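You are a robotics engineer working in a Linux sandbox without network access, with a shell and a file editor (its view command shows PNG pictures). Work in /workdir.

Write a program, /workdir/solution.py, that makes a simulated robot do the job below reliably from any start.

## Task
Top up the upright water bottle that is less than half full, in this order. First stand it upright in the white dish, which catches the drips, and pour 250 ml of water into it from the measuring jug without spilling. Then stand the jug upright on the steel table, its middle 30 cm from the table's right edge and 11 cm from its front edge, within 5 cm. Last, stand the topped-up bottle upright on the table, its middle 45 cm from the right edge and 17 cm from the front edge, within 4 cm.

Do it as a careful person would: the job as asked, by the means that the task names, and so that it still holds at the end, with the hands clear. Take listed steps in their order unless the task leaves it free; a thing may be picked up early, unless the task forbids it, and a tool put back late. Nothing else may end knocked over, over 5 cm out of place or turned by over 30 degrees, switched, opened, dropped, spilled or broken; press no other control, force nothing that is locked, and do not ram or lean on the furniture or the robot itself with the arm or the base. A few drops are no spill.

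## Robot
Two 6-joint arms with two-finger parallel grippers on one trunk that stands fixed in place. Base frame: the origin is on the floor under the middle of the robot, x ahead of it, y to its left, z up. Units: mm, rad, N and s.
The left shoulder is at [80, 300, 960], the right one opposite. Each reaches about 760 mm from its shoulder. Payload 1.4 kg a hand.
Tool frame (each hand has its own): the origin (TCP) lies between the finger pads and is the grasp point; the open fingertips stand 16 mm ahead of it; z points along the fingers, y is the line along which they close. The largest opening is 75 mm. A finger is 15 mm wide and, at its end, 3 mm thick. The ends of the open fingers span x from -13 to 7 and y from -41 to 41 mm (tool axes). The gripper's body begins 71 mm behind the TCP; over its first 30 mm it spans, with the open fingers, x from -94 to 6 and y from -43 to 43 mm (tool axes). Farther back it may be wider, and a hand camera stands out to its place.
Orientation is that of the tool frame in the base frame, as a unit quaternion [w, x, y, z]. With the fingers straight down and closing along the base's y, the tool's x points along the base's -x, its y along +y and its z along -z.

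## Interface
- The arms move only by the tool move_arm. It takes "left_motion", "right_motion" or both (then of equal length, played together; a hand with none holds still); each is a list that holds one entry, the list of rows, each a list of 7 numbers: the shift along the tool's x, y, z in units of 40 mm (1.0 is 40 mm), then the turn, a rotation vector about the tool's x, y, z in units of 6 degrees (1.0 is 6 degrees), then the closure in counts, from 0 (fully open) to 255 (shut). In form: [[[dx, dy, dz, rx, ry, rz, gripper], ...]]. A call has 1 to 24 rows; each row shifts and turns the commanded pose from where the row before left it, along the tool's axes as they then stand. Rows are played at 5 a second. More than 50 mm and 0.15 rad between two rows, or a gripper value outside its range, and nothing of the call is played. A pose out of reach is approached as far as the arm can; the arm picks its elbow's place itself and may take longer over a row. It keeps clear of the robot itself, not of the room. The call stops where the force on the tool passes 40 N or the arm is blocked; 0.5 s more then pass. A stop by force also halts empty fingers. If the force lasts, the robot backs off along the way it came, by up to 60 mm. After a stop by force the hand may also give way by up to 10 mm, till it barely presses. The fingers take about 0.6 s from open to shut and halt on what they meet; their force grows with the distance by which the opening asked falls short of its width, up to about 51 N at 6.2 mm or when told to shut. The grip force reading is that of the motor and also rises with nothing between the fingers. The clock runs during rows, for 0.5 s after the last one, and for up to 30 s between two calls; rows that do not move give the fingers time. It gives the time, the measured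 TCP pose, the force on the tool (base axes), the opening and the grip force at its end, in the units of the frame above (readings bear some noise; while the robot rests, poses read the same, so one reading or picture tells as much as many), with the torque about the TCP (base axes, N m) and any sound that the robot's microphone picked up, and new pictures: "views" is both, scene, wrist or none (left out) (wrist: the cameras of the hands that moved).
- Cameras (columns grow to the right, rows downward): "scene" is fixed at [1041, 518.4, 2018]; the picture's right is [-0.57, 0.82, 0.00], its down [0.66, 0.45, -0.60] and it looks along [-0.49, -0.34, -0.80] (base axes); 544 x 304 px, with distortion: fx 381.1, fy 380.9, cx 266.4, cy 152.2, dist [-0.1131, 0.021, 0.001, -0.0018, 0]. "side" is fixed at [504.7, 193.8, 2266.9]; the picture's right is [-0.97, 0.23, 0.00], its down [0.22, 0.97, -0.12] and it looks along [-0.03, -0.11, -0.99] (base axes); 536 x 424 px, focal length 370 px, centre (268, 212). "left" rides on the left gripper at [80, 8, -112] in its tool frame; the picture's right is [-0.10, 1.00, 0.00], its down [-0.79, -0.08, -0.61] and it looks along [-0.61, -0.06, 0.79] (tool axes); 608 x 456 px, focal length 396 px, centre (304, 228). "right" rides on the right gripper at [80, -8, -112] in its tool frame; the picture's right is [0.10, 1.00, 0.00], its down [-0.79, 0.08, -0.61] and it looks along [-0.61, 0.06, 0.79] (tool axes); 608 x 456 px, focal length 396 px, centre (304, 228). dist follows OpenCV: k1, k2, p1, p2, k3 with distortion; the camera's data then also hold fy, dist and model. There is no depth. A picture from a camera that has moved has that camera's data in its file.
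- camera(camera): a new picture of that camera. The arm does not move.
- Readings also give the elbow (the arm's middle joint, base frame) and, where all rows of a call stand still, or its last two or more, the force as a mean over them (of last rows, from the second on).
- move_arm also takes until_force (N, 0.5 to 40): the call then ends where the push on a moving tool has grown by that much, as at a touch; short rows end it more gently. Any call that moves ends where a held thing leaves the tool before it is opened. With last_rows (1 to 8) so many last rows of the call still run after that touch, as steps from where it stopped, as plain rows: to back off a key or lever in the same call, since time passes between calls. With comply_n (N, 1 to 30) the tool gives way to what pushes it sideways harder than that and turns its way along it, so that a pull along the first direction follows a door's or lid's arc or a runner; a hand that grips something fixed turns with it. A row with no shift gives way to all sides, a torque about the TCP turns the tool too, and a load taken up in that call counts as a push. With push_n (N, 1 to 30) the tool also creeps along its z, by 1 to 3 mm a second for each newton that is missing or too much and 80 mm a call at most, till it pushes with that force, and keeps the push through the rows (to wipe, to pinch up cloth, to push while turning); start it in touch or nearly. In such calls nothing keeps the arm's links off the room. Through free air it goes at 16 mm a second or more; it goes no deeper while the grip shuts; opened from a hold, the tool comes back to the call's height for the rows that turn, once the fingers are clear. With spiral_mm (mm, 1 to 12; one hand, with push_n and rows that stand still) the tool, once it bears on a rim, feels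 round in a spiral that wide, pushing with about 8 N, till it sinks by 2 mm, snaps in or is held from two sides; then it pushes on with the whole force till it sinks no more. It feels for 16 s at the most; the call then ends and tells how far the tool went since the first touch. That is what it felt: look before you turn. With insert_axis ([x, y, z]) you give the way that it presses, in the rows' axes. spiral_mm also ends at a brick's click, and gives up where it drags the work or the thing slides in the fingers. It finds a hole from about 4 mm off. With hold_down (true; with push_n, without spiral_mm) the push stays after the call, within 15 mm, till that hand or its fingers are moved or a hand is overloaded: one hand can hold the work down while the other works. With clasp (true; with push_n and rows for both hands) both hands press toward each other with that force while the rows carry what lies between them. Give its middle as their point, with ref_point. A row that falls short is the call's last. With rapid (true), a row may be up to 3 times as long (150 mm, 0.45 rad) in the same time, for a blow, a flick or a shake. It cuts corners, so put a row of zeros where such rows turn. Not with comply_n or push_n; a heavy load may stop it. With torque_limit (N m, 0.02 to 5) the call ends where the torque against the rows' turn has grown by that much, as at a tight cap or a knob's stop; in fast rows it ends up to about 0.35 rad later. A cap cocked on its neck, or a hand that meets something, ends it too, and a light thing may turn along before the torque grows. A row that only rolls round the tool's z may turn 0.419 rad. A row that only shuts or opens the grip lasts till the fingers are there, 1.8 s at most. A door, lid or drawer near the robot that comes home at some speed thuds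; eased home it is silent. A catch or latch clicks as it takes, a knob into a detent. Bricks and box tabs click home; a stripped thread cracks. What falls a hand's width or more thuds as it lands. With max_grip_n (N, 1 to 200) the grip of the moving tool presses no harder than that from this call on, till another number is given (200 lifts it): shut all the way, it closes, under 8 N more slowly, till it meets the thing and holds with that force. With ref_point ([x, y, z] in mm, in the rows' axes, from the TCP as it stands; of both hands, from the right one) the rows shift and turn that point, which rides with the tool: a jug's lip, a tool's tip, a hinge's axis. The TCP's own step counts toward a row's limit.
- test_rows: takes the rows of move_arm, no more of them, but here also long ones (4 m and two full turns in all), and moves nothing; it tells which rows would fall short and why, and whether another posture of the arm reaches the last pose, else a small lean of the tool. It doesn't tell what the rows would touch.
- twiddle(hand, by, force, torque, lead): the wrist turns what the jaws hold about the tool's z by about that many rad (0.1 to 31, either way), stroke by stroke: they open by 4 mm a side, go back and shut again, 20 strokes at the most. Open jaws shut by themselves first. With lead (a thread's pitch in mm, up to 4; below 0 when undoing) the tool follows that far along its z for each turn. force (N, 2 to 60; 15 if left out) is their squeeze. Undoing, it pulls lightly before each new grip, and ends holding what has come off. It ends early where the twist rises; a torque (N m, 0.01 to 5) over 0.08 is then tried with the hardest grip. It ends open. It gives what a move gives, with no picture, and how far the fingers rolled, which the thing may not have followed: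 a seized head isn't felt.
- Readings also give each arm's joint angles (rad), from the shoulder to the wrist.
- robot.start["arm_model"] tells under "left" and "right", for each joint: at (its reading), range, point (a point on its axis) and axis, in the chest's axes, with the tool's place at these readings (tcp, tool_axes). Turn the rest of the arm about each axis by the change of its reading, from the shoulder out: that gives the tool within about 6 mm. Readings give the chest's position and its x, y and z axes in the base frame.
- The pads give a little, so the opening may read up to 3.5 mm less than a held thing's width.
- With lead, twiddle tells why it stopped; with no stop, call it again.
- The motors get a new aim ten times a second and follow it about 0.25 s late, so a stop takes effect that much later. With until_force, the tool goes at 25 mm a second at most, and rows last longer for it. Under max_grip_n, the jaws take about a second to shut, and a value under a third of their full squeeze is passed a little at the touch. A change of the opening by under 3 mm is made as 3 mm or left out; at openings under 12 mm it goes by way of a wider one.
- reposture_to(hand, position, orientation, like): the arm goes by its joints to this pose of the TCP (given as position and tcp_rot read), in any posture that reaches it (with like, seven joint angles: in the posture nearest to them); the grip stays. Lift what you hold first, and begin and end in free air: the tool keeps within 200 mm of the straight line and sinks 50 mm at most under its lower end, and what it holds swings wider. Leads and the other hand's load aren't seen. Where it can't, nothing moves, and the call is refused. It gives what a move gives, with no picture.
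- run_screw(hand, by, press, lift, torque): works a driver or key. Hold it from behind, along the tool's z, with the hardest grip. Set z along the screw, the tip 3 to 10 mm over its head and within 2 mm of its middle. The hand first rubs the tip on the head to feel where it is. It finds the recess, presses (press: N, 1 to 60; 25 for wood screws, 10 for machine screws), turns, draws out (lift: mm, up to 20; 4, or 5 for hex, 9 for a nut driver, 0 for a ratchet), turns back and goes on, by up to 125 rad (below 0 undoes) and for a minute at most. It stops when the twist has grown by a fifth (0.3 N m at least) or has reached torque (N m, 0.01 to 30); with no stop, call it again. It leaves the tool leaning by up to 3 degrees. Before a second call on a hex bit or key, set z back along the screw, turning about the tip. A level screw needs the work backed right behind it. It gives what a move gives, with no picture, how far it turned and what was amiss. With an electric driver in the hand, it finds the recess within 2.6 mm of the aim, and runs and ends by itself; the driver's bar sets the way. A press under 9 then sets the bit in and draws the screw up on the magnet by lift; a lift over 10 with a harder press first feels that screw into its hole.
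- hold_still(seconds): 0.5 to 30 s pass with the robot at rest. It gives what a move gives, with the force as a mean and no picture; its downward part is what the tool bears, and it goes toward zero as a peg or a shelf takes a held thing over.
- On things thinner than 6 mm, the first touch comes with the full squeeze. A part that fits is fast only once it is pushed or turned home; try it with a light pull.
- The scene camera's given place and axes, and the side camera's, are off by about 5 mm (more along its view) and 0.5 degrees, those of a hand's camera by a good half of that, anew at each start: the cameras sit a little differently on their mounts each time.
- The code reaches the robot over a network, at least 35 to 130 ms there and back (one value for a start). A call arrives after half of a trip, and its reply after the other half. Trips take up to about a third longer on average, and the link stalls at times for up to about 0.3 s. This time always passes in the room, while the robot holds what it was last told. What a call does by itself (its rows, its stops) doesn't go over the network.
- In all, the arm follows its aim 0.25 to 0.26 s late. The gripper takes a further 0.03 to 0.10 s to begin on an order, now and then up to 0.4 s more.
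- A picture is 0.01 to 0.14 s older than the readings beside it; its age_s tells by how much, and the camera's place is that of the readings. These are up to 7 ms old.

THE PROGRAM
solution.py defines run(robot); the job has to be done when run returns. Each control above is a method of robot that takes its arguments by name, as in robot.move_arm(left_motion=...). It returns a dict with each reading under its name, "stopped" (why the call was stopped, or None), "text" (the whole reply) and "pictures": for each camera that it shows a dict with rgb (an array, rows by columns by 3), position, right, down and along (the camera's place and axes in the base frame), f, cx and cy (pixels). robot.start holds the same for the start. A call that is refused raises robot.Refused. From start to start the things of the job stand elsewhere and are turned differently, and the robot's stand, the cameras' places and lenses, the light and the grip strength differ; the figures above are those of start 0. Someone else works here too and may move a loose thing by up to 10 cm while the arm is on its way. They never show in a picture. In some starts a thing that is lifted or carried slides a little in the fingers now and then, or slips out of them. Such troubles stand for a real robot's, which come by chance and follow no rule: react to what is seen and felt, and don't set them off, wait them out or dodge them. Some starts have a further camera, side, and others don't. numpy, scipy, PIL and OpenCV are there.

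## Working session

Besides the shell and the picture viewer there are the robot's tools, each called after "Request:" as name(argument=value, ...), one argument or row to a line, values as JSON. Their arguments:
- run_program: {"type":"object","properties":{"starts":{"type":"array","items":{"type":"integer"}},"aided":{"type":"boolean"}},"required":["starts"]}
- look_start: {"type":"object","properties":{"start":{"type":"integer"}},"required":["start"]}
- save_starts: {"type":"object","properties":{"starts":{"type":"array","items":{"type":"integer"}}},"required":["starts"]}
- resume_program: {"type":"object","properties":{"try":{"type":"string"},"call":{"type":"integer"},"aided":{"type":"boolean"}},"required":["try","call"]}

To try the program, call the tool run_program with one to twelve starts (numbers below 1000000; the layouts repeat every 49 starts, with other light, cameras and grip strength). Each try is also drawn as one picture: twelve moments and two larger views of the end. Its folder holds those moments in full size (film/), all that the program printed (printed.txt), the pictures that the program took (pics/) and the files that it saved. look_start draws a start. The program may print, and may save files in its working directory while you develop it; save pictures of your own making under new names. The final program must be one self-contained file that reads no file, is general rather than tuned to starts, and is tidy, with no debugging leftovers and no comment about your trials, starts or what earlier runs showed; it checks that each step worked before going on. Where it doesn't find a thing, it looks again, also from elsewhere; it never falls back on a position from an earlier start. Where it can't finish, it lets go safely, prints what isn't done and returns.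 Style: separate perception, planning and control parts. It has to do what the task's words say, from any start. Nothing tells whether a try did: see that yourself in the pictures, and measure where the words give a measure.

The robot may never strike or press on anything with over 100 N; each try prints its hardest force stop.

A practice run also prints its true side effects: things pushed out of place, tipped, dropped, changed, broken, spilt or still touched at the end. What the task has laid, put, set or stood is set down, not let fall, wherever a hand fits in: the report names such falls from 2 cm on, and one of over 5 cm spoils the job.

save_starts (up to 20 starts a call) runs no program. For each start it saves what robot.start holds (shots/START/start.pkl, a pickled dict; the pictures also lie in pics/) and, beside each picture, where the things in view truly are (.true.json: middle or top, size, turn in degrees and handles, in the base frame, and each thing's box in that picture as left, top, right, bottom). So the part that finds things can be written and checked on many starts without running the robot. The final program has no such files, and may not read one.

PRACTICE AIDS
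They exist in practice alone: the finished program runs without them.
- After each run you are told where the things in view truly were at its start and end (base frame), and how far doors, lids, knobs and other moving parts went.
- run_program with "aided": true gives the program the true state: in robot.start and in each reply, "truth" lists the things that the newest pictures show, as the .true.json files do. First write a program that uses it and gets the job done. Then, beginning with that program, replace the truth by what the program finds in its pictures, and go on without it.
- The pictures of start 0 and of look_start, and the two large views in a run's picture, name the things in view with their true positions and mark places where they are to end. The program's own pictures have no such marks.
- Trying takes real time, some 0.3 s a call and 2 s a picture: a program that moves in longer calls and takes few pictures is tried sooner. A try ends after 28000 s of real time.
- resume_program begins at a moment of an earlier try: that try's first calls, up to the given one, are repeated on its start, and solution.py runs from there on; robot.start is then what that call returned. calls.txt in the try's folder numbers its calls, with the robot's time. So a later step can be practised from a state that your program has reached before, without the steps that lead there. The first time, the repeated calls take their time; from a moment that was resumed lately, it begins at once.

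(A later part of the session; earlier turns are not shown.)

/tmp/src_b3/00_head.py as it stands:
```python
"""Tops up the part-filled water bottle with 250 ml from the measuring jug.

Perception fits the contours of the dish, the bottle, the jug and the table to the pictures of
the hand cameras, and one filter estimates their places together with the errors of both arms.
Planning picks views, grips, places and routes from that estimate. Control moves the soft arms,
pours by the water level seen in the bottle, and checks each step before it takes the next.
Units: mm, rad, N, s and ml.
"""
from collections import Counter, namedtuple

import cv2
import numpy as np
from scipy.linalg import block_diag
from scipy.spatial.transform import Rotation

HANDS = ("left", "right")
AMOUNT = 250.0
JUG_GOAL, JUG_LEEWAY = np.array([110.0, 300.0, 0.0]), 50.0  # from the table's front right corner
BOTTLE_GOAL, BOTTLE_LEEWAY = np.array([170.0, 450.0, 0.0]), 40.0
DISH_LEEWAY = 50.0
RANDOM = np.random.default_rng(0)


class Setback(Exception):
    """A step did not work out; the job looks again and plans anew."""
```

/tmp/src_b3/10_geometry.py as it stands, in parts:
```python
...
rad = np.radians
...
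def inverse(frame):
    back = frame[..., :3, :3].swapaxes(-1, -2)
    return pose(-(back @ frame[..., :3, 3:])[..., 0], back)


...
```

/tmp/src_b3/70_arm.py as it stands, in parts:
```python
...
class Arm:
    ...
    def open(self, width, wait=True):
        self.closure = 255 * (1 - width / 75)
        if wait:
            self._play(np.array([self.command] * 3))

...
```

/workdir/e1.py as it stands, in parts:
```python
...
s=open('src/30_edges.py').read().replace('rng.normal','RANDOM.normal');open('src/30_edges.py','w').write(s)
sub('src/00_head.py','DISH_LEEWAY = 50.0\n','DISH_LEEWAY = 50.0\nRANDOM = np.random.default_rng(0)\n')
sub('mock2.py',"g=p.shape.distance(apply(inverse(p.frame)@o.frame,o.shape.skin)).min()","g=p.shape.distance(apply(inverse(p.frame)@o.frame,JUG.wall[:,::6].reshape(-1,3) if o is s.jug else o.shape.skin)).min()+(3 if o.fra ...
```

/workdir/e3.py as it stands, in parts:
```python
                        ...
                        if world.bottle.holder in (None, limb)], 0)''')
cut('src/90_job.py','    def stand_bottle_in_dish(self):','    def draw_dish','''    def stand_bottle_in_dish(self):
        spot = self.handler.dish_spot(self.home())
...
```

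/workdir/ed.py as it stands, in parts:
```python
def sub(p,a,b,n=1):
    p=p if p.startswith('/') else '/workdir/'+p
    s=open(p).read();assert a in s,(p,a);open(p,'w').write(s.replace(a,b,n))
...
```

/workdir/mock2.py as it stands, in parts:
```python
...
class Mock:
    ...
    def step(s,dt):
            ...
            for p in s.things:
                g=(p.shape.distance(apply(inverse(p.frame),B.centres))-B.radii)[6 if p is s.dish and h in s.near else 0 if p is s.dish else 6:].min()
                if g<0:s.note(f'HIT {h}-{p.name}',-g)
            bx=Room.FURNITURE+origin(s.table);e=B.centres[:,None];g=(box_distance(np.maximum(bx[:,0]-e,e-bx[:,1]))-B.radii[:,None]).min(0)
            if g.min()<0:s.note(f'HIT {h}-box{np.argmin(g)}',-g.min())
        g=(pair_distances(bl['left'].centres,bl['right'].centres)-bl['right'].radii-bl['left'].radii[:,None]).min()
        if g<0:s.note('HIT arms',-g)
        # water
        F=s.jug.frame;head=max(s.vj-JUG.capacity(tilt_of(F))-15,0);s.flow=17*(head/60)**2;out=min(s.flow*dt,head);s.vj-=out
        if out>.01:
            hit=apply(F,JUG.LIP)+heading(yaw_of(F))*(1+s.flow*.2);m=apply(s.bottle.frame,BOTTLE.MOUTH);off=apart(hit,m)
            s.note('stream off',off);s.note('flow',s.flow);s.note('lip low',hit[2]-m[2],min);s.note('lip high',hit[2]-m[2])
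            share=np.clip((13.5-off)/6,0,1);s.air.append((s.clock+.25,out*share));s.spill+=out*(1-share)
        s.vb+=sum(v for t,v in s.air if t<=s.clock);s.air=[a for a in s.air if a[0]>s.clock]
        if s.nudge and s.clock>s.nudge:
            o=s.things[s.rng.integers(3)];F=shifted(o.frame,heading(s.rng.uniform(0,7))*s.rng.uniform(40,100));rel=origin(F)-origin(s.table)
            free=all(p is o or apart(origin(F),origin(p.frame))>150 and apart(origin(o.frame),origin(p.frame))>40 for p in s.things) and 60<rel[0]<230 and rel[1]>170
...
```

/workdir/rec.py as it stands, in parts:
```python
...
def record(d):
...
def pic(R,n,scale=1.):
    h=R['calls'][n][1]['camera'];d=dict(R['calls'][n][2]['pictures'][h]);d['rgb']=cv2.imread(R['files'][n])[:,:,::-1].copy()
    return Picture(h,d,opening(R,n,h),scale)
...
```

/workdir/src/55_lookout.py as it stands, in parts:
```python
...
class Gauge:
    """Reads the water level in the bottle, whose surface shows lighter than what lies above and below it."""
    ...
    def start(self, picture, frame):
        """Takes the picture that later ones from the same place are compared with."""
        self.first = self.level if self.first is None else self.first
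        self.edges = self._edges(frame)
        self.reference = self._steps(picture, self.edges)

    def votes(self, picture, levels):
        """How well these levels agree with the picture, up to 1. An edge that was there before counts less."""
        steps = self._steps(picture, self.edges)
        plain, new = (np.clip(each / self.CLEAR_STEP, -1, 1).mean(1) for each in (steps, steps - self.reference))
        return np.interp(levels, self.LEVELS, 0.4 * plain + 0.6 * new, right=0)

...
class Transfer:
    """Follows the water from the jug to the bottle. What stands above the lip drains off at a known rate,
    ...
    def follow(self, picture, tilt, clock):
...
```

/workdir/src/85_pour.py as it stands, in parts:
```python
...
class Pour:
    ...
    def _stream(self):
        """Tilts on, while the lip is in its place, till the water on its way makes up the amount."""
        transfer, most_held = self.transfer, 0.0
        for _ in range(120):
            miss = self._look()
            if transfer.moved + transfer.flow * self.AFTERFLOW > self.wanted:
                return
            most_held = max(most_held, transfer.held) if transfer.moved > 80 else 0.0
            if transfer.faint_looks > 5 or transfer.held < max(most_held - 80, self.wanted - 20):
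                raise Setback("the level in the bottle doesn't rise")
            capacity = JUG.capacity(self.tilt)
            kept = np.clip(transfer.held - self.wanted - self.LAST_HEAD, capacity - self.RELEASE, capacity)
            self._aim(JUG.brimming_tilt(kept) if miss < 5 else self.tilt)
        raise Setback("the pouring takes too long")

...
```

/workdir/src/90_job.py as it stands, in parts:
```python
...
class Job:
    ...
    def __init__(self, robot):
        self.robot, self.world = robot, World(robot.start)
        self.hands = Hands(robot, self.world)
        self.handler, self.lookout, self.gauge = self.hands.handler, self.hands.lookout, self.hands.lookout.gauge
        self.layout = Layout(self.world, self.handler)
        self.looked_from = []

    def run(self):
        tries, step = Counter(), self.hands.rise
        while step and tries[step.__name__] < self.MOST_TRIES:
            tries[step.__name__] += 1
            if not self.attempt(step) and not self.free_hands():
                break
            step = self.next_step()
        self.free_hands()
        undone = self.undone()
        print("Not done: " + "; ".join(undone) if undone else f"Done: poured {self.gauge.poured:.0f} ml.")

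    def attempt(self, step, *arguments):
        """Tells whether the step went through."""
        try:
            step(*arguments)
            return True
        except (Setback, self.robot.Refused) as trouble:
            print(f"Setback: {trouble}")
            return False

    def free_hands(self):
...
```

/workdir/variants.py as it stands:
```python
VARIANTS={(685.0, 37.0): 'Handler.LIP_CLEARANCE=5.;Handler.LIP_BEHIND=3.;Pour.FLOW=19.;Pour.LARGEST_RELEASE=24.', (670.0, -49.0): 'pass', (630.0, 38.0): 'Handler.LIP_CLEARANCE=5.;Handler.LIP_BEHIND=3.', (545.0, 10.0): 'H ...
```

```bash
cd /workdir; export OMP_NUM_THREADS=1 OPENBLAS_NUM_THREADS=1; cat > /tmp/e.py <<'E'
from ed import *
sub('src/00_head.py','''plans anew."""
''','''plans anew."""


class Defeat(Setback):
    """A step did not work out, and another try could do harm."""
''')
sub('src/85_pour.py','''raise Setback("the level in the bottle doesn't rise")''','''raise Defeat("the level in the bottle doesn't rise as it should")''')
p='src/90_job.py'
sub(p,'''        self.looked_from = []
''','''        self.looked_from, self.defeated = [], False
''')
sub(p,"while step and tries","while step and not self.defeated and tries")
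sub(p,'''            print(f"Setback: {trouble}")
''','''            print(f"Setback: {trouble}")
            self.defeated |= isinstance(trouble, Defeat)
''')
E
python3 - < /tmp/e.py; cat dev.py | head -20; cat > t62.py <<'E'
"replay Gauge + Transfer on recorded pours"
from rec import *
import re
for d in sys.argv[1:]:
    R=record('runs/'+d);rows={}
    for l in open(f'runs/{d}/log.txt'):
        m=re.match(r'\s*(\d+)\s+([\d.]+).*POUR tilt ([\d.]+)/([\d.]+)',l)
        if m:rows[int(m[1])]=[float(x) for x in m.groups()[1:]]
    refs=[n for n,E in R['est'].items() if E['where'].startswith('_approach')];E=R['est'][refs[0]]
    g=Gauge();g.level=72.;g.start(pic(R,refs[0]),inverse(E['cam'])@E['poses']['bottle']);T=Transfer(g,E['clock']);out=[];mf=0
    for n,(c,t,_) in rows.items():
        if n not in R['files'] or len(refs)>1 and n>refs[1]:continue
        P=pic(R,n);T.follow(P,rad(t),c);mf=max(mf,T.faint_looks);out.append(f'{g.poured:.0f}({g.votes(P,g.level)*10:.0f})')
    print(d,'held',T.held,'faint',mf,' '.join(out[-26:]))
E
./build.sh devlog.py variants.py; timeout 500 python3 t62.py 017_start1 017_start28 017_start35 019_start14 019_start21 019_start23 019_start28 019_start35 019_start5 019_start50 020_start11 020_start19 020_start24 020_start25 020_start36 020_start38 020_start55 020_start9
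```

```text
import json,glob,pickle,os,sys,time
from mont import mont
for _f in sorted(glob.glob('/workdir/src/*.py')): exec(compile(open(_f).read(),_f,'exec'))
np.set_printoptions(precision=2,suppress=True,linewidth=170)
def load(p,name=None,opening=75):
    p=p.replace('.png','');d=json.load(open(p+'.json')); d['rgb']=cv2.imread(p+'.png')[:,:,::-1].copy()
    P=Picture(name or d.get('h') or p.split('_')[-1],d,opening);P.d=d;return P
COL=[(0,0,255),(0,255,0),(0,255,255),(255,0,255),(255,255,0)]
def draw(P,uvs,s=1,crop=None,txt='',r=3):
    im=P.rgb[:,:,::-1].copy(); o=np.zeros(2)
    if crop is not None: im=im[crop[1]:crop[1]+crop[3],crop[0]:crop[0]+crop[2]]; o=np.array(crop[:2])
    im=cv2.resize(im,None,fx=s,fy=s,interpolation=cv2.INTER_CUBIC)
    for k,uv in enumerate(uvs):
        for u in uv:
            if np.all(np.abs(u)<5000): cv2.circle(im,tuple(int(x) for x in np.round(((u-o+.5)*s-.5)*4)),r,COL[k%5],-1,cv2.LINE_AA,2)
    cv2.putText(im,txt,(5,im.shape[0]-8),0,.55,(255,255,255),1,cv2.LINE_AA)
    return im
def truths(s):
    T={}
    for f in glob.glob(f'/workdir/shots/{s%49}/pics/*.true.json'):
2360 solution.py
017_start1 held 556.0 faint 1 0(0) 16(2) 18(2) 24(2) 34(0) 19(2) 18(2) 0(1) 3(5) 6(5) 15(6) 27(5) 51(6) 72(6) 87(7) 99(7) 116(7) 134(7) 149(7) 164(7) 179(7) 194(8) 214(9) 227(6) 239(7) 251(6)
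017_start28 held 544.0 faint 0 0(1) 12(2) 0(1) 0(1) 0(1) 3(6) 6(6) 6(5) 23(5) 45(7) 61(4) 76(7) 91(7) 111(6) 128(7) 144(7) 162(7) 177(6) 195(7) 211(8) 224(8) 236(8) 246(7) 256(7) 258(8) 258(9)
017_start35 held 516.0 faint 0 0(1) 0(1) 0(1) 0(1) 0(1) 0(1) 0(1) 0(1) 0(1) 0(2) 0(2) 0(2) 0(2) 0(2) 6(6) 9(5) 12(4) 12(4)
019_start14 held 550.0 faint 0 0(2) 0(2) 6(7) 9(5) 10(4) 27(5) 38(4) 58(5) 70(7) 80(5) 89(4) 105(7) 121(6) 132(7) 149(6) 160(4) 171(5) 185(7) 200(6) 215(6) 233(6) 246(7) 254(8) 260(5) 262(6) 264(6)
019_start21 held 548.0 faint 0 0(1) 0(1) 13(4) 25(2) 29(2) 39(4) 54(6) 64(7) 75(6) 85(7) 99(6) 114(6) 124(6) 139(5) 154(5) 165(4) 177(5) 190(6) 203(6) 216(6) 231(7) 246(8) 254(7) 263(8) 263(8) 265(9)
019_start23 held 544.0 faint 0 0(2) 0(2) 0(2) 9(6) 16(3) 24(3) 38(4) 45(5) 60(5) 72(4) 88(3) 100(7) 111(7) 125(6) 141(6) 156(7) 170(7) 183(8) 199(8) 213(7) 224(9) 236(6) 248(7) 256(7) 260(5) 262(5)
019_start28 held 546.0 faint 0 0(1) 22(3) 0(1) 0(1) 0(1) 0(2) 9(5) 22(2) 23(3) 40(4) 51(5) 63(4) 80(4) 98(5) 107(5) 117(7) 133(6) 148(6) 162(7) 176(6) 193(5) 207(6) 218(7) 231(4) 233(4) 237(5)
019_start35 held 534.0 faint 2 15(3) 15(3) 15(3) 3(5) 7(6) 10(7) 33(4) 44(5) 57(5) 72(6) 84(5) 99(6) 113(4) 127(6) 141(6) 154(6) 172(7) 182(8) 196(6) 210(5) 225(8) 235(8) 246(6) 252(6) 252(6) 252(6)
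019_start5 held 526.0 faint 1 15(4) 15(4) 3(4) 12(5) 15(6) 23(4) 36(4) 49(7) 63(4) 76(4) 90(5) 106(4) 122(6) 131(7) 144(5) 160(7) 175(7) 187(6) 200(7) 207(7) 227(7) 233(7) 248(6) 259(6) 259(5) 259(5)
019_start50 held 550.0 faint 0 0(1) 3(1) 3(2) 22(1) 9(5) 12(4) 25(2) 37(5) 49(4) 65(5) 83(6) 95(5) 104(6) 119(5) 134(5) 148(7) 162(4) 174(7) 187(8) 200(6) 218(8) 229(6) 238(7) 251(5) 253(6) 253(6)
020_start11 held 546.0 faint 0 6(2) 9(6) 9(5) 9(5) 17(3) 35(4) 41(4) 54(6) 69(6) 82(6) 98(5) 113(7) 127(5) 141(8) 156(7) 171(7) 178(6) 195(8) 209(7) 223(7) 236(7) 243(7) 249(7) 254(7) 256(8) 256(8)
020_start19 held 544.0 faint 1 0(2) 0(2) 15(4) 16(3) 25(1) 12(3) 49(4) 60(6) 69(7) 81(8) 93(7) 107(5) 120(6) 130(5) 143(5) 159(4) 173(6) 184(8) 196(7) 209(6) 222(6) 231(7) 238(6) 246(7) 248(7) 250(8)
020_start24 held 540.0 faint 1 113(3) 121(5) 130(3) 137(3) 147(2) 156(3) 163(1) 176(4) 179(4) 187(3) 195(1) 203(3) 211(3) 221(3) 229(4) 233(4) 239(4) 240(5) 245(4) 248(3) 247(3) 251(1) 266(3) 272(4) 272(4) 272(5)
020_start25 held 548.0 faint 1 10(2) 10(2) 9(2) 11(4) 18(1) 29(4) 39(3) 49(4) 57(2) 72(0) 73(4) 106(4) 100(4) 110(4) 121(4) 134(3) 149(4) 165(5) 174(4) 188(4) 195(7) 209(4) 223(4) 236(5) 244(5) 244(6)
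020_start36 held 528.0 faint 0 0(2) 0(1) 3(3) 9(3) 9(4) 15(3) 26(5) 38(3) 52(4) 73(4) 78(4) 97(5) 118(6) 130(6) 138(6) 145(5) 163(6) 177(3) 190(7) 205(7) 214(7) 226(4) 235(5) 244(6) 244(4) 246(4)
020_start38 held 528.0 faint 0 55(5) 66(7) 75(4) 82(6) 91(7) 101(5) 110(6) 118(7) 127(7) 133(6) 140(6) 152(7) 162(6) 169(6) 179(8) 182(7) 193(8) 202(7) 211(7) 220(8) 226(9) 232(8) 238(8) 245(8) 245(7) 245(7)
020_start55 held 544.0 faint 1 5(2) 9(2) 10(1) 6(1) 9(1) 3(5) 3(5) 6(6) 19(3) 36(5) 50(5) 70(4) 88(4) 109(5) 130(6) 154(6) 172(6) 189(6) 208(3) 219(5) 231(6) 240(8) 246(7) 252(8) 252(4) 252(5)
020_start9 held 538.0 faint 0 15(3) 15(3) 13(3) 16(3) 15(3) 15(4) 0(5) 0(2) 3(4) 12(4) 28(2) 48(6) 64(5) 84(4) 109(4) 134(7) 153(6) 171(6) 188(8) 204(5) 220(8) 227(8) 235(6) 243(6) 243(5) 243(5)
```

```bash
cd /workdir; export OMP_NUM_THREADS=1 OPENBLAS_NUM_THREADS=1; sed -i 's/s.flow=17\*(head\/60)\*\*2/s.flow=head\/3.6/' mock2.py; (timeout 500 python3 mock2.py 6 19 36 38 24 > /tmp/m1.txt 2>&1 &) ; timeout 500 python3 mock2.py 1 2 3 4 5 slide > /tmp/m2.txt 2>&1; sleep 20; cat /tmp/m1.txt /tmp/m2.txt
```

```text
Done: poured 253 ml.
6 OK   in 256 spill 0 jug 4/10 bottle 8 dish 39/-4 t 314 cpu 58 calls 296 pics 97 (67s)
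     HIT jug-bottle=0.3@179 stream off=3.3@202
Done: poured 249 ml.
19 OK   in 254 spill 0 jug 6/9 bottle 2 dish 35/-3 t 280 cpu 43 calls 278 pics 90 (50s)
     stream off=2.4@176
Done: poured 258 ml.
36 OK   in 263 spill 0 jug 5/9 bottle 6 dish 31/-7 t 261 cpu 42 calls 254 pics 83 (49s)
     stream off=3.0@155 HIT jug-bottle=1.3@175
Done: poured 251 ml.
38 OK   in 256 spill 0 jug 6/10 bottle 15 dish 33/0 t 226 cpu 36 calls 230 pics 75 (42s)
     stream off=5.2@164
Done: poured 255 ml.
24 OK   in 260 spill 0 jug 6/10 bottle 1 dish 0/0 t 237 cpu 34 calls 242 pics 77 (42s)
     stream off=4.3@166
   [slide bottle 68]
   [slide jug 126]
   [slide jug 128]
   [slide jug 138]
   [slide jug 143]
   [slide jug 167]
Setback: the right hand can't get there
   [slide jug 228]
   [slide jug 231]
   [slide jug 246]
   [slide jug 286]
   [slide jug 297]
Done: poured 252 ml.
1 OK   in 255 spill 1 jug 6/18 bottle 16 dish 33/4 t 362 cpu 64 calls 360 pics 115 (75s)
     stream off=8.2@170 HIT jug-bottle=3.4@272
   [slide jug 127]
   [slide jug 158]
   [slide jug 168]
   [slide jug 190]
   [slide jug 192]
   [slide jug 194]
   [slide bottle 252]
Done: poured 258 ml.
2 OK   in 263 spill 0 jug 5/9 bottle 2 dish 0/0 t 266 cpu 37 calls 262 pics 82 (44s)
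     HIT jug-bottle=4.1@158 stream off=10.2@194 HIT bottle-jug=0.2@194 HIT right-box0=15.2@225
   [slide jug 132]
   [slide jug 146]
   [slide jug 153]
   [slide jug 157]
Setback: the right hand can't get there
   [slide jug 170]
   [slide jug 178]
   [slide jug 207]
   [slide jug 218]
   [slide jug 218]
   [slide jug 223]
   [slide jug 234]
   [slide jug 238]
   [slide jug 239]
   [slide jug 278]
   [slide jug 280]
   [slide jug 281]
   [slide jug 298]
   [slide bottle 321]
   [slide bottle 323]
   [slide bottle 333]
Done: poured 250 ml.
3 OK   in 253 spill 0 jug 5/10 bottle 25 dish 17/-2 t 341 cpu 56 calls 328 pics 93 (66s)
     HIT jug-bottle=3.9@166 HIT right-jug=6.2@298 stream off=3.1@252
   [slide bottle 45]
   [slide bottle 51]
   [slide jug 121]
   [slide jug 158]
   [slide jug 181]
   [slide bottle 216]
   [slide bottle 217]
   [slide bottle 222]
   [slide bottle 224]
Setback: the right hand can't get there
   [slide bottle 229]
   [slide bottle 235]
Done: poured 256 ml.
4 OK   in 264 spill 0 jug 9/6 bottle 1 dish 5/0 t 280 cpu 41 calls 273 pics 78 (50s)
     stream off=4.2@159 HIT right-jug=7.0@181 HIT right-box0=2.9@187
   [slide jug 137]
   [slide jug 141]
   [slide jug 155]
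   [slide jug 199]
   [slide bottle 243]
Done: poured 258 ml.
5 OK   in 262 spill 0 jug 6/8 bottle 39 dish 40/-6 t 254 cpu 37 calls 254 pics 84 (40s)
     stream off=2.4@190
```

```bash
cd /workdir; for s in 9 11; do echo == $s; cat runs/020_start$s/printed.txt | head -20; grep -v "   fit \|POUR tilt\|_look<" runs/020_start$s/log.txt | sed 's/ dq\[[^]]*\]//' | grep -n -B7 -A9 "RAISED" | cut -c1-190 | head -42; done
```

```text
== 9
VARIANT Handler.LIP_CLEARANCE=5.;Handler.LIP_BEHIND=3.;Pour.FLOW=19.;Pour.LARGEST_RELEASE=24.
Setback: the left arm stopped: stopped in row 5 (left hand): the held thing left the tool; the commanded pose is now the measured one
Setback: the right arm stopped: stopped (right hand): the held thing left the tool; the commanded pose is now the measured one
Done: poured 246 ml.
clock 289 real 3014
22- 18   34.6    93s   pic r look<_make_sure<take<take_bottle dish[542.  12. 890.] err[-3.  2.  0.] bottle[689. 143. 890.] err[-2.  3.  0.] jug[ 693. -234.  889.] err[-4.  2. -1.] dyaw-0 lv7
23- 19   34.6    94s   pic l glance<_make_sure<take<take_bottle dish[540.  12. 890.] err[-5.  2.  0.] bottle[687. 143. 890.] err[-3.  3.  0.] jug[ 692. -234.  889.] err[-5.  3. -1.] dyaw-0 l
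24- 20   34.6    97s   l 3 move<take<take_bottle<stand_bottle_in_dish miss[1. 1. 5.] w75.0 g0.2 F[-5.  1. -1.] W0.0 lead3 
25- 21   36.3   100s   l 1 settle<take<take_bottle<stand_bottle_in_dish miss[0. 2. 0.] w75.0 g0.1 F[-7.  2. -2.] W0.0 lead6 
26- 22   37.3   111s   l 5 take<take_bottle<stand_bottle_in_dish<g miss[-0.  1. -1.] w24.9 g23.3 F[-1.  0.  1.] W0.0 lead6 
27- 23   41.5   115s   l 3 lift<take_bottle<stand_bottle_in_dish<g miss[-0.  1. -0.] w24.9 g23.6 F[-5.  1. -3.] W2.3 lead26 
28- 24   42.6   136s   l 5 move<lead<lift<take_bottle miss[-3.  2. 25.] w0.0 g46.1 F[ 1.  0. -1.] W2.3 lead26 stopped in row 5 (left hand): the held thing left the tool; the commanded pose i
29: 24   45.1   136s RAISED Setback('the left arm stopped: stopped in row 5 (left hand): the held thing left the tool; the commanded pose is now the measured one') _done<_play<follow<move<le
30- 24   45.1   136s FREE_HANDS
31- 25   45.1   138s   l rep free<attempt<<genexpr><free_hands miss[0. 0. 0.] w0.0 g46.0 F[ 7. -1.  3.] W2.3 lead0 
32- 26   46.0   140s   l 1 free<attempt<<genexpr><free_hands miss[0. 0. 0.] w0.0 g45.8 F[ 2. -0.  1.] W0.0 lead0 
33- 27   46.8   143s   l 2 let_go<free<attempt<<genexpr> miss[0. 0. 0.] w74.5 g0.2 F[-0.  0.  0.] W0.0 lead0 
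34- 28   48.2   147s   l 6 move<let_go<free<attempt miss[ 3. -1. -6.] w74.5 g0.3 F[ 5. -2.  3.] W0.0 lead0 
35- 28   50.0   147s FIND_THINGS
36- 29   50.0   157s   l 18 travel<go<view<seek miss[-2. -1.  4.] w74.5 g0.1 F[-8.  0. -6.] W0.0 lead0 
37- 30   54.4   160s   pic l look<seek<find_things<g dish[545.   9. 890.] err[ 0. -1.  0.] bottle[691. 147. 890.] err[ 0. -3.  0.] jug[ 697. -237.  889.] err[-1. -0. -1.] dyaw-0 lv72.0
38- 30   54.4   160s STAND_BOTTLE_IN_DISH
--
206-225  231.5  2548s   r 1 settle<take<take_bottle<stand_bottle_on_table miss[ 0.  0. -2.] w75.0 g0.0 F[3. 0. 3.] W0.0 lead6 
207-226  232.3  2582s   r 5 take<take_bottle<stand_bottle_on_table<g miss[ 0.  1. -3.] w25.0 g24.7 F[-1. -1. -0.] W0.0 lead6 
208-227  236.9  2589s   r rep lift<take_bottle<stand_bottle_on_table<g miss[ 0.  0. -2.] w25.1 g25.1 F[-3. -2. -4.] W4.7 lead51 
209-228  237.7  2595s   r rep lift<take_bottle<stand_bottle_on_table<g miss[ 1.  1. -2.] w25.1 g25.0 F[ 1.  1. -2.] W4.7 lead51 
210-229  238.6  2601s   r rep lift<take_bottle<stand_bottle_on_table<g miss[ 1. -0. -1.] w25.1 g25.3 F[-4. -2. -6.] W4.7 lead51 
211-230  239.4  2612s   r rep move<lead<lift<take_bottle miss[  3.   4. -18.] w20.9 g0.0 F[ 1.  0. -3.] W4.7 lead51 
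212-231  240.4  2621s   r rep move<lead<lift<take_bottle miss[ 5.  2. -8.] w10.4 g0.1 F[4. 3. 1.] W4.7 lead51 stopped (right hand): the held thing left the tool; the commanded pose is now th
213:231  241.0  2621s RAISED Setback('the right arm stopped: stopped (right hand): the held thing left the tool; the commanded pose is now the measured one') _done<_reposture<follow<move<lea
214-231  241.0  2621s FREE_HANDS
215-232  241.0  2631s   r rep free<attempt<<genexpr><free_hands miss[ 1. -1. -2.] w0.0 g24.5 F[-1.  1.  1.] W4.7 lead0 
216-233  241.8  2639s   r 1 free<attempt<<genexpr><free_hands miss[ 0.  0. -2.] w0.0 g24.5 F[-1. -0. -1.] W0.0 lead0 
217-234  242.6  2657s   r 2 let_go<free<attempt<<genexpr> miss[ 0.  0. -1.] w74.5 g0.0 F[-1. -0. -1.] W0.0 lead0 
218-235  244.2  2677s   r 6 move<let_go<free<attempt miss[ 2.  2. -0.] w74.5 g0.1 F[5. 2. 2.] W0.0 lead0 
219-235  245.9  2677s FIND_THINGS
220-236  245.9  2684s   pic l look<seek<find_things<g dish[547.   9. 890.] err[ 2. -1. -0.] bottle[544.  12. 890.] err[ 3. -3. -4.] jug[ 580. -214.  890.] err[ 1. -0. -0.] dyaw-1 lv168.0
221-236  245.9  2684s STAND_BOTTLE_ON_TABLE
222-237  245.9  2709s   r 3 travel<go<take<take_bottle miss[ 1. -1.  8.] w74.5 g0.0 F[1. 1. 2.] W0.0 lead0 
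== 11
VARIANT pass
Setback: the left arm stopped: stopped in row 5 (left hand): the held thing left the tool; the commanded pose is now the measured one
Done: poured 255 ml.
clock 275 real 3075
21- 17   32.1   103s   l 6 move<take<take_bottle<stand_bottle_in_dish miss[-1. -1.  1.] w74.9 g0.0 F[-8.  2. -4.] W0.0 lead5 
22- 18   34.9   106s   pic r look<_make_sure<take<take_bottle dish[551. -50. 890.] err[-5.  1. -0.] bottle[639.  75. 890.] err[-4.  1.  0.] jug[ 627. -320.  890.] err[-6.  1.  0.] dyaw0 lv73
23- 19   34.9   108s   pic l glance<_make_sure<take<take_bottle dish[550. -50. 890.] err[-6.  1. -0.] bottle[638.  75. 890.] err[-5.  1.  0.] jug[ 626. -320.  890.] err[-7.  2.  0.] dyaw0 lv
24- 20   34.9   111s   l 1 move<take<take_bottle<stand_bottle_in_dish miss[ 0. -1.  2.] w74.9 g0.0 F[-1. -1.  2.] W0.0 lead6 
25- 21   36.6   121s   l 5 take<take_bottle<stand_bottle_in_dish<g miss[ 0. -0.  0.] w24.2 g22.7 F[-5.  1. -0.] W0.0 lead6 
26- 22   40.9   125s   l 3 lift<take_bottle<stand_bottle_in_dish<g miss[ 1. -0.  1.] w24.2 g23.0 F[-9.  3. -4.] W2.3 lead25 
27- 23   42.2   146s   l 5 move<lead<lift<take_bottle miss[ 0.  0. 26.] w12.5 g0.0 F[-2. -0. -1.] W2.3 lead24 stopped in row 5 (left hand): the held thing left the tool; the commanded pose i
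28: 23   43.6   146s RAISED Setback('the left arm stopped: stopped in row 5 (left hand): the held thing left the tool; the commanded pose is now the measured one') _done<_play<follow<move<le
29- 23   43.6   146s FREE_HANDS
30- 24   43.6   149s   l rep free<attempt<<genexpr><free_hands miss[ 1. -0. -2.] w0.0 g44.8 F[-2.  1. -1.] W2.3 lead0 
31- 25   44.5   151s   l 1 free<attempt<<genexpr><free_hands miss[ 1. -0. -2.] w0.0 g44.8 F[ 1.  0. -0.] W0.0 lead0 
32- 26   45.3   155s   l 2 let_go<free<attempt<<genexpr> miss[ 0. -0. -1.] w74.9 g0.1 F[-2.  0. -2.] W0.0 lead0 
33- 27   46.8   160s   l 6 move<let_go<free<attempt miss[ 2. -2. -5.] w74.9 g0.1 F[ 8. -2.  6.] W0.0 lead0 
34- 27   48.7   160s FIND_THINGS
35- 28   48.7   170s   l 16 travel<go<view<seek miss[-1.  4.  4.] w74.9 g0.1 F[-4.  2. -3.] W0.0 lead0 
36- 29   52.8   174s   pic l look<seek<find_things<g dish[555. -53. 890.] err[-1. -2. -0.] bottle[646.  71. 890.] err[-2. -1.  0.] jug[ 631. -322.  890.] err[-2. -1.  0.] dyaw-0 lv73.0
37- 29   52.8   174s STAND_BOTTLE_IN_DISH
```

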